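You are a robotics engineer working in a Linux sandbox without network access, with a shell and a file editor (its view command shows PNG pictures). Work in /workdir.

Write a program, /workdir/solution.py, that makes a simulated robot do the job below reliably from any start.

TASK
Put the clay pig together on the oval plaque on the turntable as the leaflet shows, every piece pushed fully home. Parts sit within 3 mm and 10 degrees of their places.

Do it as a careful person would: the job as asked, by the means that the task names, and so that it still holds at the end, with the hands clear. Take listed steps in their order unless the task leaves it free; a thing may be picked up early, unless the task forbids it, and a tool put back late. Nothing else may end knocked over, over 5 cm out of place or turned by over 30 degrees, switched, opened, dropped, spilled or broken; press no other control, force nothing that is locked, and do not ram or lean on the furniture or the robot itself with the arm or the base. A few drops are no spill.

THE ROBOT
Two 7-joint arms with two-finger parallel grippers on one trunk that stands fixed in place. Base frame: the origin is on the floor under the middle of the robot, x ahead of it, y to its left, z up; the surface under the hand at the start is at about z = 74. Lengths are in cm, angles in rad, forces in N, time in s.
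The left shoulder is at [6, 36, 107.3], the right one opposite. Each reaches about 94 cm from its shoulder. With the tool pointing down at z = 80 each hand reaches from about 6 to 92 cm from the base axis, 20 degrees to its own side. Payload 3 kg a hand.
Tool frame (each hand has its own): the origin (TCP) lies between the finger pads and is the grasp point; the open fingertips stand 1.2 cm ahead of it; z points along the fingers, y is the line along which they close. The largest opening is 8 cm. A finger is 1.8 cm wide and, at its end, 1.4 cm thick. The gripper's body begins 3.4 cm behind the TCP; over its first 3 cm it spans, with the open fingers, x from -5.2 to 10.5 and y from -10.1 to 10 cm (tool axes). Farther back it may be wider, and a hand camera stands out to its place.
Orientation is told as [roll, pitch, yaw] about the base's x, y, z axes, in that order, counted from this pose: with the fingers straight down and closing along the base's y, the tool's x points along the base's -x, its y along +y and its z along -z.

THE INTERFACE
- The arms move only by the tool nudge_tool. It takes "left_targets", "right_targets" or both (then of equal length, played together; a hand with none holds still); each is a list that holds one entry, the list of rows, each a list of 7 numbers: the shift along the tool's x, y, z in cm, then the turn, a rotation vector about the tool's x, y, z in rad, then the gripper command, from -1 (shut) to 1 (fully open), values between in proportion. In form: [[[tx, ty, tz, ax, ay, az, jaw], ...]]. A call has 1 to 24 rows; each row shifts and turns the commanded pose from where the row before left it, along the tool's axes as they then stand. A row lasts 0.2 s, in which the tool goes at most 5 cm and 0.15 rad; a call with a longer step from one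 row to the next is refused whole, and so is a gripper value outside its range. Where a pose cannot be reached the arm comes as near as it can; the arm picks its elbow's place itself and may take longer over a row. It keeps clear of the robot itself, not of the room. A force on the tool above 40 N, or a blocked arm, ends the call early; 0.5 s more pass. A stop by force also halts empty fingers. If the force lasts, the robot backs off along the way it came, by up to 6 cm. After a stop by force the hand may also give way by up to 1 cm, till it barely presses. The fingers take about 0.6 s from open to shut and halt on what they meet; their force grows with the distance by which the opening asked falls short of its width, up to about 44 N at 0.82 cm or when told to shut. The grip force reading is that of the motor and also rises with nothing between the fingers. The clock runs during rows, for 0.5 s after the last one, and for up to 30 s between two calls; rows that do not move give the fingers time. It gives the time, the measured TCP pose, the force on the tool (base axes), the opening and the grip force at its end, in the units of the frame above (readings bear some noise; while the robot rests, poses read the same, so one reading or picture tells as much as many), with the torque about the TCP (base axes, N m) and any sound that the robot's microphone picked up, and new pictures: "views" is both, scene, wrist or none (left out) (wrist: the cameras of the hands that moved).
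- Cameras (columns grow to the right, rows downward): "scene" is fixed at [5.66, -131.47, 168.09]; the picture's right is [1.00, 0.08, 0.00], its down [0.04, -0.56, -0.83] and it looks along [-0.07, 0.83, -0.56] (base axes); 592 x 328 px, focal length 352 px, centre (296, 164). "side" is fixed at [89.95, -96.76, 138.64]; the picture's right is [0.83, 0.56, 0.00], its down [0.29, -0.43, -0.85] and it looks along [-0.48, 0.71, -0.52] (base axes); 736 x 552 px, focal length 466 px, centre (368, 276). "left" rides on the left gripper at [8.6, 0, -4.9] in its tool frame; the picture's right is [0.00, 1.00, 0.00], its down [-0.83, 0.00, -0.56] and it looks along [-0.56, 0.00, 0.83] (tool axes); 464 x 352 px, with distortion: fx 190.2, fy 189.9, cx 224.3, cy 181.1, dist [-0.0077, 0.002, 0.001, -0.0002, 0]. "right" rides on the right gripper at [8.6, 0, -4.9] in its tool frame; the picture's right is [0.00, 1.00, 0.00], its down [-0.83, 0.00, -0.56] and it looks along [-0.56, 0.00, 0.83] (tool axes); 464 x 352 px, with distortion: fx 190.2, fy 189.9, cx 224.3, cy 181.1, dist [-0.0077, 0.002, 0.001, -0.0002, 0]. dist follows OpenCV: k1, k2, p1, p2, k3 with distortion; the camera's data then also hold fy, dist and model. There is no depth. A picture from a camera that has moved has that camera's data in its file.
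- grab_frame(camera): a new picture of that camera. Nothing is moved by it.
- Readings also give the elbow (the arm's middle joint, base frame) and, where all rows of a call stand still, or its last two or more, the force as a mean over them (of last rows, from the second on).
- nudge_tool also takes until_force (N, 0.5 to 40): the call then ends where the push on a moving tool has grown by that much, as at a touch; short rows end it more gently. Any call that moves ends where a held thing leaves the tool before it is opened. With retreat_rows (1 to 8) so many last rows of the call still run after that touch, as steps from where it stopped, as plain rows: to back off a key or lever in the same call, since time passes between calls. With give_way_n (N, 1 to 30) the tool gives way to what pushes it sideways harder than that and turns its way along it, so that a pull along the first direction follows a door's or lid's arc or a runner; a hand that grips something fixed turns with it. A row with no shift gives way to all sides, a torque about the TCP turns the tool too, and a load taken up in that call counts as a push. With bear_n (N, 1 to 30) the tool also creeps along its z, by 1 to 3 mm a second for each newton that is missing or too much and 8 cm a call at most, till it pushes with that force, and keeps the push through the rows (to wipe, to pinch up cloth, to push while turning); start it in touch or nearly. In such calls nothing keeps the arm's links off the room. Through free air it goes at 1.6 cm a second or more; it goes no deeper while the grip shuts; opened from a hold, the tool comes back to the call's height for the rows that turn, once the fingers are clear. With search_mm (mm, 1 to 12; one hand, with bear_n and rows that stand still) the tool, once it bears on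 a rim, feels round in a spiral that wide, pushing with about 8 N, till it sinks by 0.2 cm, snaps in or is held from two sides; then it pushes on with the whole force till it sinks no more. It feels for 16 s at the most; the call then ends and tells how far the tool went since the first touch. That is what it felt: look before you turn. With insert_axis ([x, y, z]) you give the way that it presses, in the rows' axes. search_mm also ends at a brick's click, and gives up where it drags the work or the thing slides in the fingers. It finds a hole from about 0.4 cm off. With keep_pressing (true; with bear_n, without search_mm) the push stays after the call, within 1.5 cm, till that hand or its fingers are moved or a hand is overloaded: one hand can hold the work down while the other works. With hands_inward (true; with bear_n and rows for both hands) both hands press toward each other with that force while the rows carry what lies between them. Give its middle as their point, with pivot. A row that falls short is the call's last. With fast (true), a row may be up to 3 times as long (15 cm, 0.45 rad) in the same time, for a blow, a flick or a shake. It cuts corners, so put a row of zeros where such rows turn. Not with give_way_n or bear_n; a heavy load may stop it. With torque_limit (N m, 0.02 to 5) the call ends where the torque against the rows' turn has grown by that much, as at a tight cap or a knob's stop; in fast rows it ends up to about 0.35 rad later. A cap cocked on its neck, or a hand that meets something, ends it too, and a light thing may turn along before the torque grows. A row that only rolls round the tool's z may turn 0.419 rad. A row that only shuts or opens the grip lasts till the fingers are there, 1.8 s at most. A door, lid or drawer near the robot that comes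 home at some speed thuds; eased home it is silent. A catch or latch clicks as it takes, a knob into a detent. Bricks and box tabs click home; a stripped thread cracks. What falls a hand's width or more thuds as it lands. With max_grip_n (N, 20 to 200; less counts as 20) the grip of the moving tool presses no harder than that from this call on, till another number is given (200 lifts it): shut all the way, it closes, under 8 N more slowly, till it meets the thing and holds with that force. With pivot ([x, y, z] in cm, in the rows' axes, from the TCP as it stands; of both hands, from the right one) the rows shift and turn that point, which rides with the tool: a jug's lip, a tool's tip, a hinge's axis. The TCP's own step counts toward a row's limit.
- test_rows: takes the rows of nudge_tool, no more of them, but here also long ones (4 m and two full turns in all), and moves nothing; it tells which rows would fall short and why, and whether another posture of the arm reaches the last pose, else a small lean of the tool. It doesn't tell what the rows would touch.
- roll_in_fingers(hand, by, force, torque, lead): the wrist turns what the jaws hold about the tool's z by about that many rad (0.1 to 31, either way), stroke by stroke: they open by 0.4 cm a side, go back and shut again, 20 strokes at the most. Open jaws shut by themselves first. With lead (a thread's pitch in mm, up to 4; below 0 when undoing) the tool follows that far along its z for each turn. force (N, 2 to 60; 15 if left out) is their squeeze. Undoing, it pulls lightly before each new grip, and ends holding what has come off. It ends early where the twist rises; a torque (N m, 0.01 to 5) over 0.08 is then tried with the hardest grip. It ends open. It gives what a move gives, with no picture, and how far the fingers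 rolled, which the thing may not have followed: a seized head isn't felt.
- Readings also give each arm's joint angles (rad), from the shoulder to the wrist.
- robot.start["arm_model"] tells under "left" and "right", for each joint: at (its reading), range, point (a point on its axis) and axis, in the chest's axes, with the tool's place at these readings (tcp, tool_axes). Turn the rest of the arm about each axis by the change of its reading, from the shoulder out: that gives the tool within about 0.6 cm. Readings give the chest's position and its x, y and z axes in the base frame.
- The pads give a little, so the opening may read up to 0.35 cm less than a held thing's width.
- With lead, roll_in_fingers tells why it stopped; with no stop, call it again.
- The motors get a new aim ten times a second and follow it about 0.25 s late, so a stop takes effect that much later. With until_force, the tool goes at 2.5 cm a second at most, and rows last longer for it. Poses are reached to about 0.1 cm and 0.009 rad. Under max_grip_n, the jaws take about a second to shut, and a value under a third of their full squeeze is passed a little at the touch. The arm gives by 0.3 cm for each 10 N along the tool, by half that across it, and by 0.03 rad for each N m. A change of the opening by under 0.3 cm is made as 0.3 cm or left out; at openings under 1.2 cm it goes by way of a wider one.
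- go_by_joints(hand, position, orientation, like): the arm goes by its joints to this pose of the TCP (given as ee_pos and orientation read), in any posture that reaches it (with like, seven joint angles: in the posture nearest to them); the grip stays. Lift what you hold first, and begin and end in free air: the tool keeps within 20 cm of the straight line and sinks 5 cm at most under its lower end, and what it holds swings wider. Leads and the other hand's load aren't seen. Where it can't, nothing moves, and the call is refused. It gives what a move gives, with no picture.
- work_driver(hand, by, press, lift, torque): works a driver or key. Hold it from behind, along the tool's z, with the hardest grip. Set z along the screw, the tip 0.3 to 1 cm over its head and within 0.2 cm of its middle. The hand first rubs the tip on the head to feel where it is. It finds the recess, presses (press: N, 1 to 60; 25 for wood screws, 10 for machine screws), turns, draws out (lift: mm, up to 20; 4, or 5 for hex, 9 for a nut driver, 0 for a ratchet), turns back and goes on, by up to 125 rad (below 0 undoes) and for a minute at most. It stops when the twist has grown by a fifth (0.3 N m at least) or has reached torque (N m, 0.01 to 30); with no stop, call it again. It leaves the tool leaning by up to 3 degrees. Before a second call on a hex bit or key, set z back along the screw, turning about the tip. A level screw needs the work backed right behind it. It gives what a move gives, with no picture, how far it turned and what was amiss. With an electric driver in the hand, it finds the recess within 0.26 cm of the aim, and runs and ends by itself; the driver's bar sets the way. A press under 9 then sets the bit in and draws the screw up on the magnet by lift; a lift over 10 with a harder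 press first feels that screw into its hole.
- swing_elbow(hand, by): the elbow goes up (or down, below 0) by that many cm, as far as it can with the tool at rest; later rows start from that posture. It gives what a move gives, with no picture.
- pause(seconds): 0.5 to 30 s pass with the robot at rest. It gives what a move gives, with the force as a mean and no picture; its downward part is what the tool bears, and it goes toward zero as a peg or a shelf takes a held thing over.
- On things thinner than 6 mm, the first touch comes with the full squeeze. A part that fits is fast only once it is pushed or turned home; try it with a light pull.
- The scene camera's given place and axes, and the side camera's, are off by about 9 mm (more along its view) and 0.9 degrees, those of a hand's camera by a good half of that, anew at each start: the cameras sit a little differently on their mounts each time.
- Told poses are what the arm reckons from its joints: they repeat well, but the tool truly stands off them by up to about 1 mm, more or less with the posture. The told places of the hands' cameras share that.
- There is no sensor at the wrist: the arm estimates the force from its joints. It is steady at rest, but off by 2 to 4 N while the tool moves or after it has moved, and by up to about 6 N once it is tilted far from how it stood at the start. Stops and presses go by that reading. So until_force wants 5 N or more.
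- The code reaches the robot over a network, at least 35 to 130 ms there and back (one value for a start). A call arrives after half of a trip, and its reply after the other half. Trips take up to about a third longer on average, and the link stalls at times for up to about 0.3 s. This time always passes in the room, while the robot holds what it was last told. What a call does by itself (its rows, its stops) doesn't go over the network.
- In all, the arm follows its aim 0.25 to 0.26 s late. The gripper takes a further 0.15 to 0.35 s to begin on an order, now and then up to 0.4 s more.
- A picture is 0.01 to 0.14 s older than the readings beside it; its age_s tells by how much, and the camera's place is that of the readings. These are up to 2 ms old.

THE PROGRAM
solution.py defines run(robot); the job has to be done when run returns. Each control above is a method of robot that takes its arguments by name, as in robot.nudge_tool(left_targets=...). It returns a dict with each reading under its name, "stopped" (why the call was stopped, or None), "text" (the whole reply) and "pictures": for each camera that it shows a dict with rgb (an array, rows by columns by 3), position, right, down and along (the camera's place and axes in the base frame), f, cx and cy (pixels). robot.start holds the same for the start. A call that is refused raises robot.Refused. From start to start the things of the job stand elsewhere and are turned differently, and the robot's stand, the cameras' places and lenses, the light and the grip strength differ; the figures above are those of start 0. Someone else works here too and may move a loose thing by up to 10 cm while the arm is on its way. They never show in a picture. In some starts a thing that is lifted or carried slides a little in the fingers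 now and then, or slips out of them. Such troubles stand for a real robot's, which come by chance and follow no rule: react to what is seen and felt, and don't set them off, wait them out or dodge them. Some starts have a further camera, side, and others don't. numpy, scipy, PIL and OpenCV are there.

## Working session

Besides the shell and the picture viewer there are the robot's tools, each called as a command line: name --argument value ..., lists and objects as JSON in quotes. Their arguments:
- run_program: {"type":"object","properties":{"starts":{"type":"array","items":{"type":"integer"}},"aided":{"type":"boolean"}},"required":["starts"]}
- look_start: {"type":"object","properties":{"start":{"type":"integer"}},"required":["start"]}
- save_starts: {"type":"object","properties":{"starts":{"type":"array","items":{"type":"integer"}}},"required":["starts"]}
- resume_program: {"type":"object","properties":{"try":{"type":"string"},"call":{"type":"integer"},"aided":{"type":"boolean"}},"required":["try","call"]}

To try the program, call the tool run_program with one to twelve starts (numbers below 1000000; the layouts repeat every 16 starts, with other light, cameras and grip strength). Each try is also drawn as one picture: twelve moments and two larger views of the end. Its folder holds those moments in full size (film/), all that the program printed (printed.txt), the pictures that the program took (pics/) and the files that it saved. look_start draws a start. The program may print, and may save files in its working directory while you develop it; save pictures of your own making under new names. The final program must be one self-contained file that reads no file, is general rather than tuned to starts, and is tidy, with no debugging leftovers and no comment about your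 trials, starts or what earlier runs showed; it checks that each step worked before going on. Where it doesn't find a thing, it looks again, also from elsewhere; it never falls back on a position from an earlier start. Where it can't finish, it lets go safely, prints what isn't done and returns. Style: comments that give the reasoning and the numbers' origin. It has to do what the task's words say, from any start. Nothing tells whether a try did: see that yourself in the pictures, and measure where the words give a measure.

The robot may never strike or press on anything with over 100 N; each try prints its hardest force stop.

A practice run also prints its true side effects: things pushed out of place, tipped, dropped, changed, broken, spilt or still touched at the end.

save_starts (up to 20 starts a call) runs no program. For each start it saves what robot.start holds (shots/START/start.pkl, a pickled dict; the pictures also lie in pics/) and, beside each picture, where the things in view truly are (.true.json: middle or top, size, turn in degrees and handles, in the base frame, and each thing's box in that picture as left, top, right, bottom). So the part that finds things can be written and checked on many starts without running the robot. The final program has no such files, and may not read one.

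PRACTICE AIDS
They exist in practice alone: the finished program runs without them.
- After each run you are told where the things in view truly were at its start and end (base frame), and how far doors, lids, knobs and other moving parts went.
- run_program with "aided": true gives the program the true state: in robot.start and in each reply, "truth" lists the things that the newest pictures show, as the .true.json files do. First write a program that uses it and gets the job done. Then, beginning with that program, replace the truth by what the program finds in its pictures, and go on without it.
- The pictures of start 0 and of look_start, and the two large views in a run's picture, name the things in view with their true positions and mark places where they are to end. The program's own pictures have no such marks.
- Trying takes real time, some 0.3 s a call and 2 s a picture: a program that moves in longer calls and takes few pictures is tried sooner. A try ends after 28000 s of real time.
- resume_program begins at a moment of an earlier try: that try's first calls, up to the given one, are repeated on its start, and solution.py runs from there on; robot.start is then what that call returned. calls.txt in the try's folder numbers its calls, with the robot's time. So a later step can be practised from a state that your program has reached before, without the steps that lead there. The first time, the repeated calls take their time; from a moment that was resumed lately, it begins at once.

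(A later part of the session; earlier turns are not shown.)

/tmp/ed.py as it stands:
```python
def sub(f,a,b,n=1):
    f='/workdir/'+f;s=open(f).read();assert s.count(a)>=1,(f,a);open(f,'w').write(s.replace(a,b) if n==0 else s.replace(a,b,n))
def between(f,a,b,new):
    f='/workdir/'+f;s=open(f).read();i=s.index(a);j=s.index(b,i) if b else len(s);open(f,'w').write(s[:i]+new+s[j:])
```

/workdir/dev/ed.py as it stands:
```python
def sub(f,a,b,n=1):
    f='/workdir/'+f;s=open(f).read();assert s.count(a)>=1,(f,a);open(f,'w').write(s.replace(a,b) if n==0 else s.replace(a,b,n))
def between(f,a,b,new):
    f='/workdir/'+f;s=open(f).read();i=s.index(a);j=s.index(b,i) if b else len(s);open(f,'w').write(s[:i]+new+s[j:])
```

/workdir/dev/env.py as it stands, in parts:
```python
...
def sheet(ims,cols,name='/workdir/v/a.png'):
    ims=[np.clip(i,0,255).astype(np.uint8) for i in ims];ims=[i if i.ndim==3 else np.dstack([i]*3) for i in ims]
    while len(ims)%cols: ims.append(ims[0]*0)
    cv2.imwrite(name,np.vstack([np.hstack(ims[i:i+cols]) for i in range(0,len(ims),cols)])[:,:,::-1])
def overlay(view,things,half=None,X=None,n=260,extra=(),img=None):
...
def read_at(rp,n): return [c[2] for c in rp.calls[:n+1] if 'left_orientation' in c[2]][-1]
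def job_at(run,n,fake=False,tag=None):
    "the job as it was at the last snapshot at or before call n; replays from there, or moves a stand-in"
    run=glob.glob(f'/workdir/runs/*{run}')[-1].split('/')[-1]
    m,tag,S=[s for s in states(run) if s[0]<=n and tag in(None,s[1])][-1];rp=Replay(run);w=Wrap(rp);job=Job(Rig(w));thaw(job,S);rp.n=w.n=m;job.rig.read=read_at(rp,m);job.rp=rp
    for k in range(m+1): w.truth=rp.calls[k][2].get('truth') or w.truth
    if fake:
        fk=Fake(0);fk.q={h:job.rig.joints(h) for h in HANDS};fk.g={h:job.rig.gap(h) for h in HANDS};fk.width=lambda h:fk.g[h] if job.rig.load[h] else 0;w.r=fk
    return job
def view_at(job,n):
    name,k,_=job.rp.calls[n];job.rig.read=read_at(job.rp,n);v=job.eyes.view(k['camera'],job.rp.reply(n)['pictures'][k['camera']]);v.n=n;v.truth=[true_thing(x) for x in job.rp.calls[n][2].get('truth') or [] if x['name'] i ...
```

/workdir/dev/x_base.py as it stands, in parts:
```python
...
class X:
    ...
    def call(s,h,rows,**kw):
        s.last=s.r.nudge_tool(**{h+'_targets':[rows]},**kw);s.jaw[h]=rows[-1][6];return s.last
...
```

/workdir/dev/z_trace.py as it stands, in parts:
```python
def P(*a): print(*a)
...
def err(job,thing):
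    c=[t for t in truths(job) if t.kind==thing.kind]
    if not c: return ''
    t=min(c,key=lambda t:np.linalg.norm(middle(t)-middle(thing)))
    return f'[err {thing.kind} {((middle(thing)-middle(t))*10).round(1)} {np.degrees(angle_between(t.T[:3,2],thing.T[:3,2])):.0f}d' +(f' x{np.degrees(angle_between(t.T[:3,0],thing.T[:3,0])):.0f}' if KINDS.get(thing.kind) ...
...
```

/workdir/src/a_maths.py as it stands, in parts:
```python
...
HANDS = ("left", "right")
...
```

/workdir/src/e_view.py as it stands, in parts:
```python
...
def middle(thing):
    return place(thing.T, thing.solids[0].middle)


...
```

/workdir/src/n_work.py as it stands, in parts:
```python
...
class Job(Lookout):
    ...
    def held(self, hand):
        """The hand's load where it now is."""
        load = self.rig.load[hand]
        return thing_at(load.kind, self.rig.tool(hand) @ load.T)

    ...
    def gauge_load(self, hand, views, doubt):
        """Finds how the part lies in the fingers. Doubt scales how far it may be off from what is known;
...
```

```bash
cd /workdir && cat src/j_eyes.py src/m_job.py src/x_run.py build_final; cat dev/show_gauge.py
```

```text
# ----------------------------------------------------------------------------------------------
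# Choosing where to look from
# ----------------------------------------------------------------------------------------------
FINGER_ROW = 0.3            # the fingers reach up to this slope under the picture's middle
LOW_PITCHES = (-62, -45, -28, -10, 8)     # of the tool, for views from 4 to 74 degrees over the level
MOUNT_BELIEF = belief(0.35, 0.006)      # the cameras sit some 5 mm and half a degree off


class Eyes:
    """The two hand cameras. Their poses are reckoned from the tools' readings, so that an error in
    those is the same in what is seen and in where the hand then goes."""

    def __init__(self, rig):
        self.rig, self.mounts, self.balances, self.first = rig, {}, {}, []
        for hand in HANDS:
            picture = rig.read["pictures"].get(hand) or rig.robot.grab_frame(camera=hand)["pictures"][hand]
            axes = np.array([picture["right"], picture["down"], picture["along"]], float).T
            told = pose(Rotation.from_matrix(axes).as_matrix(), picture["position"])
            self.mounts[hand] = inverse(rig.tool(hand)) @ told
            self.balances[hand] = white_balance(View(picture, hand, told))
            self.first.append(self.view(hand, picture))

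    def view(self, hand, picture):
        rig = self.rig
        view = View(picture, hand, rig.tool(hand) @ self.mounts[hand], self.balances[hand])
        view.tool = rig.tool(hand)
        view.screens = gripper_at(view.tool, rig.gap(hand), "palm") + gripper_at(rig.tool(other(hand)), rig.gap(other(hand)))
        return view

    def take(self, hand):
        return self.view(hand, self.rig.robot.grab_frame(camera=hand)["pictures"][hand])

    def calibrate(self, views, things, beliefs, others, reaches):
        fit(things, views, others, beliefs, reaches, MOUNT_BELIEF)
        self.mounts.update({view.hand: inverse(view.tool) @ view.T for view in views})

    def sharpness(self, cameras, points, normals=None):
        """For cameras and points [camera, point]: what a picture tells of the point's place, as a
        3 x 3 matrix in (pixels / cm) squared; zero where the point is out of the picture. A point
        with a normal lies on a face, and only shows from that side."""
        lens = self.first[0]
        seen = place(inverse(cameras), points)
        slope = seen[..., :2] / np.maximum(seen[..., 2:], 0.1)
        inside = lens.holds(slope * lens.focal + lens.centre, 14) & (slope[..., 1] < FINGER_ROW)
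        rays = points - cameras[:, None, :3, 3]
        weight, rays = inside * lens.focal[0] ** 2 / np.sum(rays ** 2, -1), unit(rays)
        if normals is None:
            # Parts on the table hide each other in a flat view, so only views over 40 degrees count fully.
            weight *= np.where(points[:, 2] < PLATE_Z, np.clip((-rays[..., 2] - 0.5) / 0.2, 0, 1), 1)
        else:
            weight *= np.clip((-np.sum(rays * normals, -1) - 0.6) / 0.2, 0, 1)
        return weight[..., None, None] * (np.eye(3) - rays[..., None] * rays[..., None, :])

    def study(self, hand, points, views, distances, enough, but=(), normals=None, foci=None, most=8, floor=0,
              pitches=(-28, -10, 8, 24), busy=()):
        """Adds pictures to views, taken from about that far, till the points have been seen well
        and from different sides: till the log of the determinant of their sharpness is enough.
        The things in but do not hide them; the other arm will take the postures in busy."""
        rig, mount, second = self.rig, self.mounts[hand], other(hand)
        screens = [thing for thing in rig.room.furniture() + rig.room.things() if thing not in but]
        foci = points.mean(0, keepdims=True) if foci is None else foci
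        yaw, pitch, side, distance = grid(np.arange(0, 360, 30), pitches, [0, -27, 27][:3 if len(foci) < 3 else 1], distances).T
        rot = about(2, yaw * DEG) @ about(1, pitch * DEG) @ TOOL_DOWN
        # The focus lies 24 degrees off the fingers' direction: in the middle of the free picture.
        sight = about(1, -24 * DEG) @ about(0, side * DEG) @ EZ * distance[:, None] + mount[:3, 3]
        tools = pose(rot, foci[:, None] - (rot @ sight[..., None])[..., 0]).reshape(-1, 4, 4)
        tools = tools[place(tools, gripper_skin(WIDEST)[::7])[..., 2].min(1) > floor]
        offers, postures = self.sharpness(tools @ mount, points, normals), {}
        known = np.tile(np.eye(3), (len(points), 1, 1))
        for view in views:
            known += self.sharpness(view.T[None], points, normals)[0] * unhidden(view.T, points, screens)[:, None, None]
        if len(busy):
            # The other hand's camera sees what that hand works on, so this one should look across its sight;
            # a further look should go across the last one.
            worker = rig.arms[second].tool(busy[-1])
            rays = unit(points - (views[-1].T if views else worker @ self.mounts[second])[:3, 3])
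            known += 1000 * (np.eye(3) - rays[..., None] * rays[..., None, :])
            screens += gripper_at(worker, rig.gap(second))

        def worth(information):
            return np.minimum(np.linalg.slogdet(information)[1], enough).mean(-1)

        def posture(T):
            q = rig.postures(hand, T) if rig.room.clearance(T[None], rig.gap(hand))[0] > 1.5 else []
            for theirs in busy:
                q = q[rig.apart(hand, q, rig.gap(hand), theirs, rig.gap(second) + LET_GO) > 1.5] if len(q) else q
            return q[0] if len(q) and rig.arms[hand].awkwardness(q[0]) < 3 else None

        while most:
            here = rig.tool(hand)
            trouble = np.linalg.norm(tools[:, :3, 3] - here[:3, 3], axis=1) / 150 + turn_between(tools, here) / 6
            trouble = 1 + trouble * (0.25 if len(busy) else 1)
            gains = worth(known + offers) - worth(known)
            while True:             # only the most promising poses are checked for free sight and reach
                i = np.argmax(gains / trouble)
                if gains[i] < (0.06 if len(foci) > 1 else 0.3):
                    return
                if i in postures:
                    break
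                offers[i] *= unhidden(tools[i] @ mount, points, screens)[:, None, None]
                postures[i] = posture(tools[i]) if offers[i].any() else None
                gains[i] = (postures[i] is not None) * (worth(known + offers[i]) - worth(known))
                offers[i] *= postures[i] is not None
            with contextlib.suppress(NoWay):
                rig.go(hand, tools[i], postures[i])
                views.append(self.take(hand))
                known, most = known + offers[i], most - 1
            offers[i] = 0


# ----------------------------------------------------------------------------------------------
# Knowing where things are
# ----------------------------------------------------------------------------------------------
ON_A_TOP = belief((2, 2, 0.01), (0.001, 0.001, 0.1))
LEAFLET_BELIEF = belief((2, 2, 0.2), (0.01, 0.02, 0.1))
ON_THE_PLATE = belief((0.5, 0.5, 0.002), (0.0005, 0.0005, 0.05))
LYING_MOVES = [(0, 0, 0, 0, 0, a * DEG) for a in (15, -15)]
ALL_ROUND = [(0, 0, 0, 0, 0, a * DEG) for a in range(30, 360, 30)]
LEANING = [(0, 0, 0.2, *(25 * DEG * about(2, a * DEG) @ EX)) for a in range(0, 360, 45)]    # on the board's edge, say


def good_fit(part):
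    """The share of its outline that lies on edges where a part really is; on the pale plate its lit side does not show."""
    return (0.45 if middle(part)[2] < PLATE_Z else 0.28) * KINDS[part.kind].fill


class Lookout:
    def __init__(self, rig):
        self.rig, self.eyes, self.room = rig, Eyes(rig), None
        self.surveyed = False

    def find_furniture(self):
        """Finds the large things in the first pictures; if these do not show them, in more from higher up."""
        rig, views = self.rig, self.eyes.first
        for _ in range(3):
            T, score = find_turntable(views)
            turntable = thing_at("turntable", T)
            (block, on_block), (leaflet, on_leaflet) = find_block(views, turntable), find_leaflet(views, turntable)
            if min(score, on_block, on_leaflet) > 0.25 * len(views):    # a picture that shows one whole gives 0.9
                block, leaflet = thing_at("block", block), thing_at("leaflet", leaflet)
                plaque = thing_at("plaque", find_plaque(views, turntable)[0])
                self.eyes.calibrate(views, [turntable, block, leaflet],
                                    [belief((2, 2, 0.03), 0.002), ON_A_TOP, LEAFLET_BELIEF], [], (6, 3, 1.5))
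                self.room = rig.room = Room(turntable, block, leaflet, plaque)
                return
            for hand in HANDS:
                rig.glide(hand, shifted(rig.aim[hand], 6 * EZ - 3 * EX))
                views.append(self.eyes.take(hand))
        raise Setback("the turntable, the block and the leaflet are not all to be seen")

    def floor_cells(self, reach=0):
        """Points just over the table where parts are laid out; with reach, also that much farther out and
        under the plate, where one may have rolled."""
        cells = grid(np.arange(TABLE_FRONT + 2, 24 + reach, 2.5), np.arange(-47.5 - reach, 48 + 1.5 * reach, 2.5), [0])
        cells[:, :2] += self.room.centre
        cells[:, 2] = self.room.floor(cells) + 0.7
        return cells[(self.room.beyond_plate(cells) > -1.5 - reach / 3) & (self.room.distance(cells) > 0)]

    def survey(self, again=False):
        """Pictures of the whole table, each hand taking its own side; again, from other places."""
        cells, views = self.floor_cells(7 * again), []
        for hand in HANDS:
            side = self.rig.arms[hand].side
            foci = grid([-11, 0, 13], side * np.array([3, 18, 34]), [BOARD_Z]) + np.r_[self.room.centre, 0]
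            foci += again * self.rig.dice.normal((2, 4 * side, 0), (4, 4, 0), foci.shape)
            self.rig.park(other(hand))
            self.eyes.study(hand, cells[side * (cells[:, 1] - self.room.centre[1]) > -1], views, [23], 12.3, foci=foci,
                            floor=PLATE_Z + 2)
        return views

    def take_stock(self):
        views = self.eyes.first + self.survey()
        self.settle_furniture(views)
        self.find_parts(views)
        self.surveyed = True

    def settle_furniture(self, views):
        room = self.room
        fixed = [belief((2, 2, 0.01), 0.001), ON_A_TOP]
        self.eyes.calibrate(views, [room.turntable, room.block], fixed, [room.leaflet], (10, 6, 3))
        room.plaque.T = find_plaque(views, room.turntable)[0]
        self.eyes.calibrate(views, [room.turntable, room.block, room.plaque], fixed + [ON_A_TOP], [room.leaflet],
                            (4, 2, 1.5))
        room.centre, room.facing = room.turntable.T[:2, 3].copy(), room.plaque.T[:3, :3]
        fit([room.leaflet], views, [room.turntable, room.plaque], [LEAFLET_BELIEF], (6, 3, 2))

    def missing(self):
        kinds = [kind for kind, _, _ in STEPS]
        for thing in self.room.built + self.room.loose + [load for load in self.rig.load.values() if load]:
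            kinds.remove(thing.kind)
        return kinds

    def find_parts(self, views, centre=None, radius=60, raised=False):
        """Adds those of the missing parts that the pictures show round the centre, on the table or, if
        raised, on the plate. A known part that they do not bear out may have been moved there by up to 10 cm,
        so it is looked for as well."""
        room = self.room
        centre = room.centre if centre is None else centre[:2]
        low = np.r_[np.maximum(centre - radius, room.centre + (TABLE_FRONT, TABLE_END)), (PLATE_Z if raised else TABLE_Z) - 0.2]
        high = np.r_[np.minimum(centre + radius, room.centre + (TABLE_BACK - 4, WALL_Y)), low[2] + 8]
        unsure = [part for part in room.loose if np.abs(middle(part)[:2] - centre).max() < radius + 10
                  and not raised and not self.borne_out(part, views)]
        room.loose = [part for part in room.loose if part not in unsure]
        found = recognise(room, views, self.missing(), low, high, room.loose)
        room.loose += found
        for part in sorted(unsure, key=lambda part: -np.linalg.norm(middle(part)[:2] - centre)):
            if part.kind in self.missing() and all(np.linalg.norm(middle(part) - middle(new)) > 1.5 for new in found):
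                room.loose.append(part)

    def nearer_hand(self, point):
        return min(HANDS, key=lambda hand: np.linalg.norm(self.rig.arms[hand].shoulder - point))

    def look(self, points, *how, **options):
        """Pictures of the points by the nearer hand or, if that one gets none, by the other."""
        views, first = [], self.nearer_hand(points.mean(0))
        for hand in (first, other(first)):
            if not views:
                self.rig.park(other(hand))
                self.eyes.study(hand, points, views, *how, **options)
        return views

    def search(self, centre, radius):
        """Looks for missing parts on the table round the centre."""
        cells = self.floor_cells(7)
        cells = cells[np.linalg.norm((cells - centre)[:, :2], axis=1) < radius]
        views = self.look(cells, [16 + radius / 2], 13, most=4, floor=PLATE_Z) if len(cells) else []
        if len(views) > 1:
            self.find_parts(views, centre, radius + 3)

    def search_plate(self):
        """Looks for missing parts on the plate and the plaque, from all round the pig."""
        room = self.room
        cells = place(room.turntable.T, lathe([(0, radius) for radius in (4.5, 7, 9.5, 12)], sides=16))
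        cells[:, 2] = room.floor(cells) + 0.7
        foci = place(room.turntable.T, lathe([(1, 5)], sides=4))
        views = self.look(cells, [20, 26], 13, normals=EZ, foci=foci, most=5, floor=PLATE_Z + 4)
        fit([room.plaque], views, room.furniture(), [ON_THE_PLATE], (8, 4, 2), riders=room.built)
        self.find_parts(views, room.turntable.T[:3, 3], PLATE_RADIUS + 1, raised=True)

    def beside(self, part):
        return [thing for thing in self.room.furniture() + self.room.things() if thing is not part]

    def match(self, part, views, moves=LYING_MOVES):
        """Fits a loose part to pictures. The ways in which it usually lies have a start on the others."""
        usual = lies_as_usual(part)
        share, count = refit(part, views, self.beside(part), resting_belief(usual), moves)
        return share - 0.06 * (not usual), count

    def borne_out(self, part, views):
        T, share = part.T, self.match(part, views, ())[0]
        part.T = T
        return share > good_fit(part)

    def confirm(self, part, views):
        """A part that is not there any more is struck off, if enough of it should be in sight to tell. One
        picture alone may have the light against it; bare wood gives under 0.1."""
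        (share, count), least = self.match(part, views), good_fit(part) * (0.65 if len(views) == 1 else 1)
        if share < least and count * least > 8:
            self.room.loose.remove(part)
            raise Setback(f"the {part.kind} is not where it was seen", middle(part))

    def reconsider(self, part, views):
        """Tries all the ways in which the part may lie there, and keeps the one that fits best."""
        room, centre = self.room, middle(part)
        room.loose.remove(part)
        rivals = [part] + recognise(room, views, [part.kind], centre - (4, 4, 3), centre + 4, list(room.loose))
        rivals += [thing_at(part.kind, shifted(T, np.r_[centre[:2], room.floor(centre)])) for T in rests(part.kind)]
        # An ear's outline is nearly a triangle and a tail's nearly a bar, so each is tried all the way round.
        fits = [(self.match(rival, views, ALL_ROUND)[0], rival.T) for rival in rivals]
        for rival in rivals * 2 if max(share for share, _ in fits) < 0.6 else ():
            share, _ = refit(rival, views, self.beside(rival), resting_belief(False), LEANING)
            fits.append((share - 0.06, rival.T))
        part.T = max(fits, key=lambda result: result[0])[1]
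        room.loose.append(part)

    def inspect(self, part):
        """A close look at a loose part from two sides, or from more if it does not look as expected."""
        centre, views = middle(part), []
        hand, points = self.nearer_hand(centre), place(part.T, part.solids[0].points[::29])
        distances = np.array([12, 16]) + 1.5 * part.solids[0].radius
        self.rig.park(other(hand))
        self.eyes.study(hand, points, views, distances, 14.5, [part], most=2)
        if self.match(part, views)[0] < 0.66:
            self.eyes.study(hand, points, views, distances, 17, [part], most=2)
            self.reconsider(part, views)
        for _ in range(2 * (part.kind in MARKED)):
            if not read_tokens(part, views, self.beside(part)):
                points, normals = tokens(part)
                self.eyes.study(hand, points, views, distances, 8, [part], normals, centre[None], 1, pitches=LOW_PITCHES)
        self.confirm(part, views)



def run(robot):
    job = Job(Rig(robot))
    try:
        job.work()
    except Setback as setback:
        print(f"Cannot begin: {setback}.")
    finally:
        job.finish()
        undone = [STEPS[index][0] for index in job.undone()]
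        print("Not on the pig: " + ", ".join(undone) + "." if undone else "The pig is together.")
#!/bin/bash
cd /workdir; cat src/*.py > solution.py
# show_gauge RUN call... : overlays after the gauge that begins at/before each call
import os
exec(open('/workdir/dev/env.py').read())
run=sys.argv[1];ims=[];half=float(os.environ.get('HALF',3.2))
for n in map(int,sys.argv[2:]):
    job=job_at(run,n,tag='gauge');m=job.rig.robot.n+1;rig=job.rig;hand=[h for h in HANDS if rig.load[h]][0];i=len(job.room.built)
    V=[]
    while job.rp.calls[m+len(V)][0]=='grab_frame' and len(V)<2: V.append(view_at(job,m+len(V)))
    goal=job.gauge_seat(V,i);job.gauge_load(hand,V,0.4);part=job.held(hand)
    for v in V:
        X=place(goal,np.array([0,0,1.5]));ims+=[overlay(v,[],half,X,300),overlay(v,[part]+job.room.built+[job.room.plaque],half,X,300)]
sheet(ims,4)
```

```bash
cd /workdir && ./lg 027_start72 340 385 | cut -c1-200 | sed -E 's/( mo:-)+/ mo-/g' | head -70; cat dev/z_trace.py | head -80
```

```text
 v733/7 ok [0 0 0] 0d
tail@345: insp mo:r10.0 @360 se:c0.4 x85*******


def P(*a): print(*a)
def rv(T): return np.degrees(turn_vector(T[:3,:3])).round(0)
def truths(job): return [true_thing(t) for t in job.rig.robot.truth if t['name'] in NAMES]
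def err(job,thing):
    c=[t for t in truths(job) if t.kind==thing.kind]
    if not c: return ''
    t=min(c,key=lambda t:np.linalg.norm(middle(t)-middle(thing)))
    return f'[err {thing.kind} {((middle(thing)-middle(t))*10).round(1)} {np.degrees(angle_between(t.T[:3,2],thing.T[:3,2])):.0f}d' +(f' x{np.degrees(angle_between(t.T[:3,0],thing.T[:3,0])):.0f}' if KINDS.get(thing.kind) is None or KINDS[thing.kind].turns else '')+']'
def trace(cls,name,pre=None,post=None):
    f=getattr(cls,name) if cls else globals()[name]
    def g(*a,**k):
        if pre: pre(*a,**k)
        c=time.process_time();r=f(*a,**k)
        if post: post(r,time.process_time()-c,*a,**k)
        return r
    if cls: setattr(cls,name,g)
    else: globals()[name]=g
def pdesc(p):
    if not p: return None
    el=lambda T:f"el{np.degrees(np.arcsin(np.clip(-T[2,2],-1,1))):.0f}/az{np.degrees(np.arctan2(T[1,2],T[0,2])):.0f}/cam{np.degrees(np.arctan2(T[1,0],T[0,0])):.0f}"
    if isinstance(p,Reach): return f'{el(p.T)} c{p.cost:.1f}'
    return f"{p.hand} {p.part.kind} c{p.cost:.1f} w{p.width:.1f} op{p.pick.opening:.1f} pick {pdesc(p.pick)} seat {pdesc(p.seat)}"
def freeze(job):
    room,rig=job.room,job.rig;th=lambda t:t and (t.kind,t.T)
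    return dict(f=[th(t) for t in room.furniture()+[room.plaque]],centre=room.centre,built=[th(t) for t in room.built],loose=[th(t) for t in room.loose],insp=[t in job.inspected for t in room.loose],
        mounts=job.eyes.mounts,bal=job.eyes.balances,aim=rig.aim,opening=rig.opening,load={h:th(t) for h,t in rig.load.items()},slid=job.slid,facing=room.facing,trail=rig.trail,pic=rig.robot.npic)
def thaw(job,S):
    th=lambda t:t and thing_at(*t);rig=job.rig
    room=job.room=rig.room=Room(*map(th,S['f']));room.centre=S['centre'];room.facing=S.get('facing',about(2,-np.pi/2));room.built=list(map(th,S['built']));room.loose=list(map(th,S['loose']))
    job.surveyed=True;job.seated=dict(enumerate(room.built));job.slid=S.get('slid');rig.trail=S.get('trail',rig.trail);job.inspected=[t for t,i in zip(room.loose,S['insp']) if i];job.eyes.mounts=S['mounts'];job.eyes.balances=S['bal'];rig.aim=S['aim'];rig.opening=S['opening'];rig.load={h:th(t) for h,t in S['load'].items()}
def snap(job,tag):
    n=job.rig.robot.n
    if job.rig.robot.tape: pickle.dump((n,tag,freeze(job)),job.states);job.states.flush()
def load_state(run,n):
    with open(f'/workdir/runs/{run}/states.pkl','rb') as f:
        while True:
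            m,tag,S=pickle.load(f)
            if m==n: return S
def install():
    def adv(j,i): snap(j,'advance');P(f'== step {i} {"end" if i is None else STEPS[i][0]} call {j.rig.robot.n} t {j.rig.read["t"]:.0f}')
    trace(Job,'advance',adv)
    for n in('prove','search_plate','inspect','search','push_turntable','lay_down','make_room','find_pig','look_over'): trace(Job,n,lambda j,*a,n=n:P('--',n,[getattr(x,'kind',x) for x in a if isinstance(x,(Thing,np.ndarray,str,int))]))
    trace(Job,'confirm',None,lambda r,c,j,p,v:P('   confirm',p.kind,middle(p),p.T[:3,2],err(j,p)))
    trace(Job,'find_parts',None,lambda r,c,j,*a,**k:P(f'-- parts {c:.0f}s missing',j.missing(),' '.join(f'{t.kind[:3]}{middle(t)[:2].round(0)}t{np.degrees(np.arccos(t.T[2,2])):.0f}' for t in j.room.loose)))
    trace(Job,'gauge_load',lambda j,*a:snap(j,'load'),lambda r,c,j,h,*a:P(f'   load {j.rig.load[h].T[:3,3]} {j.rig.load[h].T[:3,2]}',err(j,j.held(h))))
    trace(Job,'gauge',lambda j,*a:snap(j,'gauge'),lambda r,c,j,h,i,w,*d:P(f'   OFF {(r[1][:3,3]*10).round(1)} {rv(r[1])} {c:.1f}s n{len(w)} x{cross(j,i):.0f}',err(j,j.host(i)),true_off(j,j.held(h),i)))
    trace(Job,'let_go',lambda j,*a:snap(j,'let_go'),lambda r,c,j,h,i,*a:P(f'   CHECK',true_off(j,j.room.built[-1],i)))
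    trace(None,'colour_votes',None,lambda r,c,t,v,*a:sys._getframe(2).f_code.co_name!='gauge_seat' and P(f'   votes {t.kind} {r.round()} v{len(v)}'))
    trace(Rig,'way',None,lambda r,c,*a:(c>3 or r is None) and P(f'   way {c:.1f}s',r and len(r)))
    trace(None,'refit',None,lambda r,c,t,v,*a,**k:P(f'   refit {t.kind} {r[0]:.2f} {r[1]:.0f} v{len(v)} {c:.1f}s'))
    trace(None,'nostrils',None,lambda r,c,s,v,*a:r and P(f'   nostrils {v.hand[0]} {r[0]/DEG:.1f} +-{r[1]/DEG:.1f} {r[2]:.2f}'))
    trace(None,'read_tokens',None,lambda r,c,*a:P('   tokens',r))
    for n in('plan_twist','plan_move','plan_seat','plan_shift'): trace(None,n,None,lambda r,c,*a,n=n,**k:P(f'   {n} {c:.1f}s',pdesc(r)))
    trace(None,'plan_spin',lambda rig,a:P(f'-- SPIN {a/DEG:.0f}'))
    trace(None,'plan_slide',None,lambda r,c,*a:P(f'   plan_slide {c:.1f}s',r))
def cross(j,i): return np.degrees(angle_between(*[(j.rig.tool(h)@j.eyes.mounts[h])[:3,3]-j.goal(i)[:3,3] for h in HANDS]))
def true_off(j,part,i):
    "offset of the part's box middle from where it belongs, in the seat's frame; and tilt's difference"
    raw=[t for t in j.rig.robot.truth if t['name'] in NAMES];a=[t for t in raw if NAMES[t['name']]==part.kind];b=[true_thing(t) for t in raw if NAMES[t['name']]==STEPS[i][1]]
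    if not a or not b: return ''
    t=min(a,key=lambda t:np.linalg.norm(np.array(t['centre'])-middle(part)));G=b[0].T@STEPS[i][2];zc=t['size'][2]/2-(1.2 if part.kind in('arm','ear','snout','tail','hat') else 0)
    return f"TRUE {((place(inverse(G),t['centre'])-zc*EZ)*10).round(1)} {t['tilt']-np.degrees(np.arccos(np.clip(G[2,2],-1,1))):.0f}d"
def start_job(robot):
    sys.stdout=Tee();install();job=Job(Rig(Wrap(robot)));job.states=open('states.pkl','wb');return job
```

```bash
cd /workdir && ls -t dev/*.py | head -8; ls -t /tmp/*.py 2>/dev/null | head; cat dev/t_roll.py; cat dev/t_off.py | head -40; cat lg
```

```text
dev/t_roll.py
dev/e14.py
dev/z_trace.py
dev/t_block3.py
dev/t_block2.py
dev/t_block.py
dev/t_pig.py
dev/tru.py
/tmp/t.py
/tmp/e.py
/tmp/t2.py
/tmp/t6.py
/tmp/t5.py
/tmp/t4.py
/tmp/t3.py
/tmp/t1.py
/tmp/s.py
/tmp/p.py
exec(open('/workdir/dev/env.py').read())
import re
R=collections.defaultdict(list)
for d in sorted(glob.glob('/workdir/runs/02[457]_start*')):
    run=d.split('/')[-1];L=open(d+'/log.txt').read().split('\n');rp=Replay(run);arm=False;n=0
    for l in L:
        s=l.strip()
        if s.startswith('#'): n=int(s[1:].split()[0])
        elif s.startswith('== '): idx=s.split()[2];kind=s.split()[3]
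        elif s.startswith('plan_seat') and 'None' not in s: arm=True
        elif arm and s.startswith('OFF'):
            arm=False
            if kind not in('ear','trotter','head','body','snout'): continue
            roll=float(re.match(r'OFF \[.*?\] \[(.*?)\]',s)[1].split()[2]);i=int(idx)
            tr=[c[2]['truth'] for c in rp.calls[n:n+3] if c[2].get('truth')];tr=[t for x in tr for t in x if t['name'] in NAMES]
            hs=[t for t in tr if NAMES[t['name']]==STEPS[i][1]];ps=[t for t in tr if NAMES[t['name']]==kind]
            if not hs or not ps: continue
            G=true_thing(hs[0]).T@STEPS[i][2];t=min(ps,key=lambda t:np.linalg.norm(t['centre']-place(G,(KINDS[kind].stroke+3)*EZ)));k=KINDS[kind].turns
            dy=(t['yaw']-yaw(G)+180/k)%(360/k)-180/k
            R[kind].append(f'{roll:.0f}/{dy:.0f}')
for k,v in R.items(): P(k,' '.join(v).replace('-0','0'))
exec(open('/workdir/dev/env.py').read())
# dry run of the flow on the kinematic stand-in, with vision stubbed out
import os,traceback,faulthandler
faulthandler.dump_traceback_later(float(os.environ.get("LIMIT",3000)),exit=True)
install()
fit=lambda things,*a,**k:np.full((len(things),2),100.)
colour_votes=lambda *a:np.array([50.,0]);Job.find_furniture=lambda j:0;Job.settle_furniture=lambda j,v:0;Job.find_parts=lambda j,*a,**k:0;Job.survey=lambda j:[];read_tokens=read_nostrils=read_cleft=lambda *a:True
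f0=Job.fetch;l0=Job.lay_down
def fetch(j,p): fk.width=lambda h:p.width-.1 if h==p.hand else 0;f0(j,p)
def lay(j,h,reach=None):
    k=j.rig.load[h].kind;r0=Job.release;got=[]
    def rel(j,h,a): got.append(j.held(h).T);r0(j,h,a)
    Job.release=rel
    n=len(j.room.loose)
    try: spot=l0(j,h,reach)
    finally: Job.release=r0
    if len(j.room.loose)>n: return
    T=got[0];tilt=np.degrees(np.arccos(T[2,2]));rest=min({'trotter':(0,90,180),'snout':(90,180)}.get(k,KINDS[k].tilts[:1]),key=lambda r:abs(r-tilt));m=SHAPES[k][0].middle;c=place(T,m)
    R=turn(unit(np.cross(EZ,T[:3,2])+1e-9*EX)*(rest-tilt)*DEG)@T[:3,:3];R=frame_from(R[:,2],np.cross(R[:,2],EZ)) if k=='ear' else R
    p=thing_at(k,pose(R,c-R@m));p.T[2,3]+=j.room.floor(c)-place(p.T,skin(p))[:,2].min();j.room.loose.append(p);return spot
Job.fetch=fetch;Job.lay_down=lay;TRIES=8
for s in map(int,sys.argv[1:]):
    os.makedirs(f'/workdir/runs/000_off{s}_',exist_ok=True);sys.stdout=open(f'/workdir/runs/000_off{s}_/log.txt','w',buffering=1)
    fk=Fake(s);job=Job(Rig(Wrap(fk)));job.room=job.rig.room=true_room(s);c=time.process_time()
    for t in job.room.loose:
        if t.kind=='trotter' and abs(t.T[2,2])<.1: t.T=t.T@pose(about(2,np.pi/2))
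    try: job.work();job.finish()
    except Exception: P(traceback.format_exc())
    P('END',len(job.room.built),round(job.rig.read['t']),round(time.process_time()-c))
#!/usr/bin/env python3
# lg RUN [from_call [to_call]] [-v|-m] : compact log (-m: with gauges)
import sys,re,glob,signal
signal.signal(signal.SIGPIPE,signal.SIG_DFL)
a=[x for x in sys.argv[1:] if x[0]!='-'];v='-v' in sys.argv;mid='-m' in sys.argv;d=glob.glob(f'/workdir/runs/*{a[0]}')[-1];lo=int(a[1]) if len(a)>1 else 0;hi=int(a[2]) if len(a)>2 else 1e9
n=0;first=1;out='';sq=lambda s:re.sub(r'\s+',' ',s).replace('[ ','[').replace(' ]',']').replace('. ',' ').replace('.]',']').strip();last=None
r=lambda x:re.sub(r'-?\d+\.?\d*',lambda k:str(round(float(k[0]))),x)
for l in open(d+'/log.txt'):
    if l[0]=='#': n=int(l[1:].split()[0])
    if not lo<=n<=hi: continue
    s=sq(re.sub(r'\|? ?hardest press of base.*','',l))
    if v: print(s[:210]);continue
    if l[0]=='#':
        m=re.search(r' g[\d.-]+/[\d.-]+ (.+)',s)
        if m and not m[1].startswith('age'): out+='F' if 'changed by as' in m[1] and not mid else f' !#{n} {m[1][:70]}!'
    elif l.startswith('=='): w=s.split();out+=f'\n{w[3]}@{w[5]}:' if mid or w[2]!=last else f' @{w[5]}';last=w[2];first=1
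    elif s.startswith('refit'): out+=' '+s.split()[2][1:] if mid else ''
    elif s.startswith('OFF'):
        m=re.match(r'OFF (\[.*?\]) (\[.*?\]) \S+ (n\d) (\S+)',s);t=re.search(r'TRUE (.*)',s)
        out+=f" {m[3]}{r(m[1])}{r(m[2])}"+(f"T{r(t[1])}" if t else '') if mid else (' '+(m[4] if m[3]=='n2' else 'n1'))*first+'*';first=0
    elif s.startswith('CHECK'): out+=' ok'+r(s[10:])
    elif s.startswith('votes'): out+=' v'+'/'.join(re.findall(r'\d+',s)[:2]) if 'end' not in out[-400:] or mid else ''
    elif s.startswith('-- parts'): out+=' parts'+re.search(r'missing (\[.*?\])',s)[1].replace('[]','')
    elif s.startswith('--'): out+=' '+s.split()[1].replace('search_plate','PLATE').replace('prove','PROV')[:5].replace('searc','sear').replace('inspe','insp').replace('make_','make').replace('lay_d','lay').replace('push_','push').replace('find_','find')
    elif s.startswith('nostrils'): w=s.split();out+=f' N{w[1]}{round(float(w[2]))}'+'?'*(float(w[4])<.3)
    elif s.startswith('way'): out+=' '+s.replace(' ','_')
    elif s.startswith('plan_'): w=s.split();out+=f" {w[0][5:7]}:{'-' if w[2]=='None' else w[2][0]+w[4][1:] if w[0]!='plan_seat' and len(w)>4 and w[0]!='plan_slide' else w[-1]}"
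    elif s.startswith('FINAL'): out+='\n'+r(s)
    elif s.startswith(('Step','END','Trace','File','The ','Not','Refused')) or 'Error' in s: out+=f' <{s[:110]}>'
print(out)
```

```bash
cd /workdir && awk '/== step .* tail call 345/,/== step .* call 4[0-9][0-9]/' runs/027_start72/printed.txt | cut -c1-170 | head -50
```

```text
(no output)
```

```bash
cd /workdir && cat /tmp/t.py; cat /tmp/e.py | head -40; ./lg 027_start72 350 385 -v | cut -c1-170 | head -60
```

```text
exec(open('/workdir/dev/env.py').read())
import re
R=collections.defaultdict(list)
for d in sorted(glob.glob('/workdir/runs/02[0-3]_start*')):
    run=d.split('/')[-1];L=open(d+'/log.txt').read().split('\n');rp=Replay(run);arm=False;n=0
    for l in L:
        s=l.strip()
        if s.startswith('#'): n=int(s[1:].split()[0])
        elif s.startswith('== '): idx=s.split()[2];kind=s.split()[3]
        elif s.startswith('plan_seat') and 'None' not in s: arm=True
        elif arm and s.startswith('OFF'):
            arm=False
            if kind not in('ear','trotter','head','body','snout'): continue
            roll=float(re.match(r'OFF \[.*?\] \[(.*?)\]',s)[1].split()[2]);i=int(idx)
            tr=[c[2]['truth'] for c in rp.calls[n:n+3] if c[2].get('truth')];tr=[t for x in tr for t in x if t['name'] in NAMES]
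            hs=[t for t in tr if NAMES[t['name']]==STEPS[i][1]];ps=[t for t in tr if NAMES[t['name']]==kind]
            if not hs or not ps: continue
            G=true_thing(hs[0]).T@STEPS[i][2];t=min(ps,key=lambda t:np.linalg.norm(t['centre']-place(G,(KINDS[kind].stroke+3)*EZ)));k=KINDS[kind].turns
            dy=(t['yaw']-yaw(G)+180/k)%(360/k)-180/k
            R[kind].append(f'{roll:.0f}/{dy:.0f}')
for k,v in R.items(): P(k,' '.join(v).replace('-0','0'))
exec(open('/workdir/dev/ed.py').read())
W='src/n_work.py'
sub(W,'''        self.slid = False           # the turntable has been slid aside for a part that still lies there''','''        self.slid = None            # the kind of part for which the turntable has been slid aside, till it is fetched''')
sub(W,'''        self.slid = False
''','''        self.slid = None if self.slid == part.kind else self.slid
''')
sub(W,'self.slid = True','self.slid = parts[0].kind')
#351 495.7 r go_by -> [52.41, -29.33, 83.07] F[-1.9, 0.0, 1.1] M[-0.2, -0.09, 0.06] g3.13/0.1
refit tail 0.39 152 v3 0.7s
refit tail 0.62 194 v3 0.6s
refit tail 0.15 173 v3 0.6s
refit tail 0.58 193 v3 0.5s
refit tail 0.62 194 v3 0.1s
confirm tail [45.02 -30.89 75.57] [-0.65 -0.76 -0] [err tail [0 -0.3 -0.3] 0d]
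plan_move 1.7s right tail c10.0 w1.4 op3.0 pick el51/az37/cam57 c2.3 seat el76/az148/cam-172 c0.4
#353 500.9 r nudge 1r [0 0 0] j3.0 -> [52.41, -29.34, 83.06] F[-1.9, 0.11, 1.23] M[-0.19, -0.08, 0.06] g3.13/0.1
#354 503.6 r go_by -> [45.42, -32.77, 81.26] F[-1.3, 0.5, 0.0] M[-0.14, -0.23, -0.08] g3.13/0.1
#355 506.1 r go_by -> [41.53, -33.53, 80.82] F[-2.2, 1.7, -0.1] M[-0.15, -0.32, -0.11] g3.13/0.0
refit tail 0.69 60 v1 0.1s
confirm tail [44.98 -30.89 75.57] [-0.65 -0.76 -0] [err tail [-0.4 -0.3 -0.3] 1d]
#357 509.0 r nudge 6r [0 0 5.5] j3.0 {'until_force': 8} -> [44.3, -31.45, 76.52] F[1.2, -0.2, -1.9] M[-0.1, -0.13, 0.1] g3.13/0.0
#358 510.1 r nudge 1r [0 0 0] j0.0 -> [44.3, -31.48, 76.56] F[-1.6, 0.59, 0.18] M[-0.3, -0.09, -0.1] g1.32/24.3
#359 511.5 r nudge 4r [0 0 -5.5] j0.0 -> [41.58, -33.53, 80.75] F[-0.3, 2.8, -0.3] M[-0.34, -0.01, 0.09] g1.32/24.1
refit tail 0.39 63 v1 0.0s
refit tail 0.59 61 v1 0.1s
load [0.99 -0.02 1.99] [-0.81 0.01 -0.59] [err tail [0.1 -2.2 -9.3] 2d]
== step 7 tail call 360 t 512
plan_seat 0.0s el80/az-179/cam-179 c0.4
#361 514.1 r go_by -> [62.96, -12.58, 96.41] F[-1.6, 0.6, -0.7] M[0.21, -0.02, -0.01] g1.32/24.1
#362 516.3 r go_by -> [68.34, -9.85, 107.94] F[-1.1, 1.4, 0.2] M[-0.32, -0.1, -0.14] g1.32/24.1
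#363 517.6 r go_by -> [68.39, -9.87, 87.43] F[-1.0, 0.0, 2.0] M[0.03, -0.16, 0.26] g1.32/24.3
#364 523.4 l go_by -> [55.99, 15.07, 106.85] F[1.3, 0.4, -2.3] M[-0.16, 0.27, -0.07] g5.56/0.1
#365 525.8 l go_by -> [68.82, 6.18, 91.44] F[0.4, -0.9, -0.6] M[-0.03, 0.06, 0.21] g5.56/0.1
refit tail 0.40 92 v2 0.0s
refit tail 0.50 100 v2 0.3s
load [0.99 -0.04 2.03] [-0.81 0.02 -0.59] [err tail [10 5.5 -7.6] 73d]
OFF [0.5 0.3 30.8] [-0 1 0] 0.9s n2 x85 [err body [0.5 -0.6 -0.1] 0d x1] TRUE [0.9 -9.1 29.4] -1d
#369 527.9 r nudge 3r [1.16 -0.09 0.88] j0.0 {'until_force': 8} -> [67.04, -9.93, 86.72] F[0.1, 0.3, 0.5] M[-0.02, -0.03, 0.11] g1.32/23.4
refit tail 0.33 46 v2 0.0s
refit tail 0.37 47 v2 0.3s
load [0.99 -0.04 2.03] [-0.81 0.02 -0.59] [err tail [9.5 5 -7.7] 72d]
OFF [0.4 0.1 15.3] [0 0 0] 0.9s n2 x85 [err body [0.8 -0.7 -0.1] 0d x1] TRUE [0.4 -8.5 14.7] 0d
#372 529.9 r nudge 2r [0.61 -0.01 0.45] j0.0 {'until_force': 8} -> [66.45, -10.02, 86.55] F[2.5, -0.9, 1.9] M[0.23, 0.01, 0.02] g1.32/23.7
refit tail 0.29 32 v2 0.0s
refit tail 0.43 32 v2 0.3s
load [0.99 -0.04 2.03] [-0.81 0.02 -0.59] [err tail [9.6 5.1 -7.4] 72d]
OFF [0.3 -0.8 12.9] [0 1 -0] 0.7s n2 x86 [err body [0.8 -0 -0.1] 0d x1] TRUE [-0.3 -7.6 12] 0d
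#375 531.6 r nudge 2r [-0.59 0.01 -0.43] j0.0 {'until_force': 8} -> [67.01, -9.92, 86.72] F[-3.5, 0.2, -0.3] M[-0.07, -0.23, -0.07] g1.32/24.1
refit tail 0.33 45 v2 0.0s
refit tail 0.38 47 v2 0.3s
load [0.98 -0.04 2.04] [-0.81 0.02 -0.59] [err tail [9.2 5.1 -7.7] 72d]
OFF [1.5 -1.6 18.9] [0 1 -0] 0.9s n2 x85 [err body [0.6 0.1 -0.1] 0d x2] TRUE [-0.5 -6.7 18.3] 0d
#378 533.4 r nudge 1r [0.34 -0.16 -0] j0.0 {'until_force': 8} -> [66.69, -10.08, 86.84] F[1.8, 0.7, 0.8] M[-0.12, 0.2, 0.1] g1.32/23.9
refit tail 0.35 45 v2 0.0s
refit tail 0.40 45 v2 0.3s
load [0.98 -0.04 2.04] [-0.81 0.02 -0.59] [err tail [10.2 4.5 -7.7] 71d]
OFF [0 0.4 16.6] [-0 1 -0] 0.9s n2 x86 [err body [0.6 0 -0.1] 0d x2] TRUE [0.4 -9.4 15.1] -1d
#381 535.3 r nudge 2r [0.72 -0.01 0.52] j0.0 {'until_force': 8} -> [65.98, -10.18, 86.55] F[1.3, 0.2, 1.1] M[0.01, -0.07, 0.09] g1.32/23.6
refit tail 0.28 32 v2 0.0s
refit tail 0.39 32 v2 0.3s
load [0.98 -0.04 2.04] [-0.81 0.02 -0.59] [err tail [10.1 4.5 -7.6] 71d]
OFF [0 -1.2 12.9] [-1 1 -0] 0.8s n2 x86 [err body [1.2 -0.3 -0.1] 0d x2] TRUE [0.7 -7.6 12] -1d
#384 536.9 r nudge 1r [0.36 -0 0.26] j0.0 {'until_force': 8} -> [65.52, -10.11, 86.27] F[1.9, 1.1, 2.2] M[-0.12, -0.26, 0.19] g1.32/24.2
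refit tail 0.17 33 v2 0.0s
refit tail 0.34 28 v2 0.3s
load [0.99 -0.04 2.04] [-0.81 0.02 -0.59] [err tail [10.5 5.2 -8.3] 71d]
OFF [0.5 -3.9 12.7] [-0 1 -0] 0.8s n2 x87 [err body [1.4 -0 -0.1] 0d x1] TRUE [0.7 -5.4 12] -1d
```

```bash
cd /workdir && export OPENBLAS_NUM_THREADS=1 && cat > dev/t_load.py <<'EOF'
# t_load RUN call... : the gauge_load at/before each call, before and after, with truth
exec(open('/workdir/dev/env.py').read())
def case(run,n):
    job=job_at(run,n,tag='load');m=job.rig.robot.n;rig=job.rig;hand=[h for h in HANDS if rig.load[h]][0];V=[]
    while job.rp.calls[m-len(V)][0]=='grab_frame' and len(V)<2: V.insert(0,view_at(job,m-len(V)))
    rig.read=read_at(job.rp,m);return job,hand,V
if __name__=='__main__':
    run=sys.argv[1];ims=[]
    for n in map(int,sys.argv[2:]):
        job,hand,V=case(run,n);p0=job.held(hand);job.gauge_load(hand,V,0.1 if len(V)==1 else 1);p1=job.held(hand);P(n,err(job,p0),err(job,p1),job.load_shows)
        for v in V:
            X=middle(p0);ims+=[overlay(v,[],2.8,X,300),overlay(v,[p0],2.8,X,300),overlay(v,[p1],2.8,X,300)]
    sheet(ims,3)
EOF
python3 dev/t_load.py 027_start72 360 368
```

```text
360 [err tail [ 0.6 -1.6 -9.3] 3d] [err tail [ 0.1 -2.2 -9.3] 2d] True
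368 [err tail [10.1  5.6 -7.2] 72d] [err tail [10.4  5.6 -7.5] 72d] True
```

View /workdir/v/a.png

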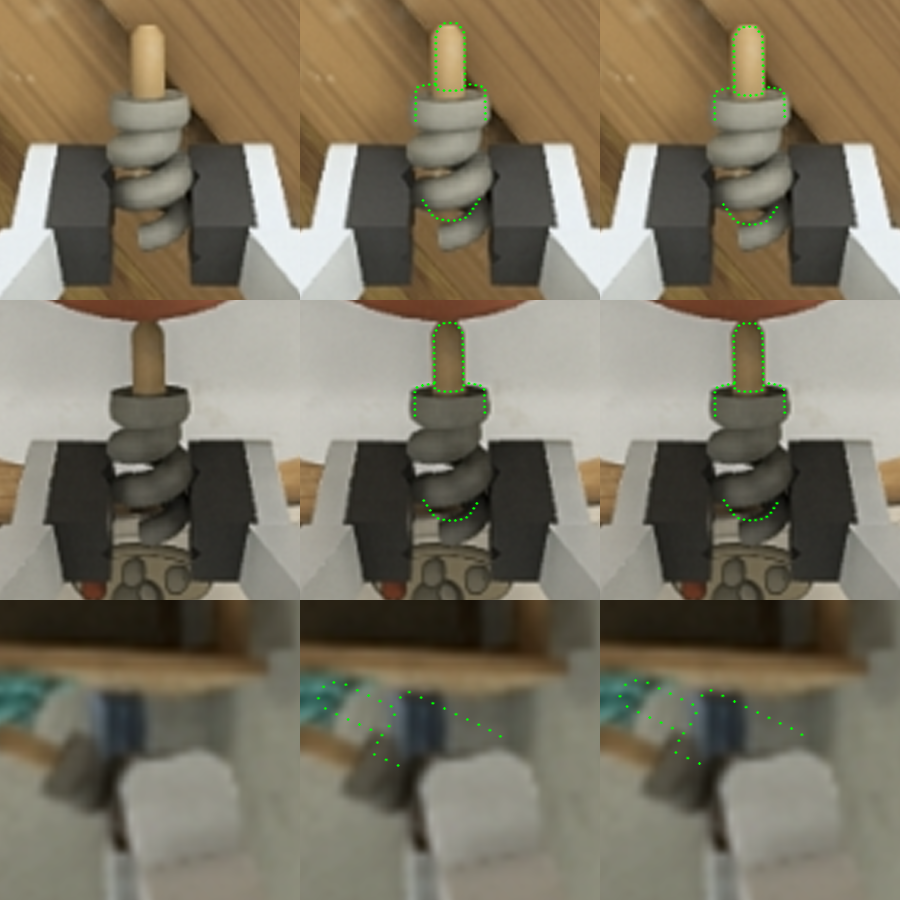

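```bash
cd /workdir && export OPENBLAS_NUM_THREADS=1 && cat dev/y_base.py | sed -n 1,200p | grep -n "class Replay" -A28; grep -n "def true_thing" -A22 dev/y_base.py dev/fake.py | cut -c1-220
```

```text
dev/y_base.py:11:def true_thing(t):
dev/y_base.py-12-    k=NAMES[t['name']];R=about(2,t['yaw']*DEG)@about(0,t['tilt']*DEG)
dev/y_base.py-13-    zc=t['size'][2]/2-(1.2 if k in('arm','ear','snout','tail','hat') else 0)
dev/y_base.py-14-    return thing_at(k,pose(R,np.array(t['centre'])-R[:,2]*zc))
dev/y_base.py-15-LEAF=[(19.2,12,0),(21.2,1,-4),(23.3,.2,-7.6),(22.4,-6.3,-3.6),(24,2,-1.2),(19.2,3.1,-1.4),(22,7.7,-.9),(23.9,-.3,10.3),(23.2,-2.8,6.5),(23.4,-3.5,0),(22.3,3,-8),(20.7,7.2,-1.5),(23.2,9.3,-3),(23.9,3.2,-1
dev/y_base.py-16-def true_room(s):
dev/y_base.py-17-    sys.path.insert(0,'/workdir');from tool_truth import truth
dev/y_base.py-18-    L=truth(s%16);P=[t for t in L if 'plaque' in t['name']][0]
dev/y_base.py-19-    c=np.array(P['centre'][:2]);lx,ly,la=LEAF[s%16]
dev/y_base.py-20-    room=Room(thing_at('turntable',pose(at=np.r_[c,PLATE_Z])),thing_at('block',pose(at=np.r_[c+[-1,-28],BLOCK_Z])),thing_at('leaflet',pose(about(2,la*DEG)@about(1,30*DEG),np.r_[c+[lx,ly],74.5])),true_thi
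dev/y_base.py-21-    room.loose=[true_thing(t) for t in L if t['name'] in NAMES and t is not P]
dev/y_base.py-22-    if s%16==7: room.loose.append(true_thing(dict(name='curly clay tail',yaw=-34,tilt=90,size=[1.3,1.3,3.4],centre=[49.2,-24.1,75.6])))
dev/y_base.py-23-    return room
dev/y_base.py-24-class Wrap:
dev/y_base.py-25-    "logs calls"
dev/y_base.py-26-    def __init__(s,r):
dev/y_base.py-27-        s.r=r;s.Refused=r.Refused;s.n=0;s.npic=0;s.truth=r.start.get('truth') or [];s.tape=None if type(r).__name__ in('Fake','Replay') else open('tape.pkl','wb')
dev/y_base.py-28-        s.keep('start',{},r.start)
dev/y_base.py-29-        s.start=dict(r.start)
dev/y_base.py-30-        if 'arm_model' not in s.start:
dev/y_base.py-31-            S=pickle.load(open('/workdir/shots/0/start.pkl','rb'));s.start['arm_model']=S['arm_model'];s.start['chest position']=S['chest position']
dev/y_base.py-32-    def keep(s,name,k,r):
dev/y_base.py-33-        if s.tape: pickle.dump((name,k,{**r,'pictures':{c:{**p,'rgb':None} for c,p in r.get('pictures',{}).items()}}),s.tape);s.tape.flush()
```

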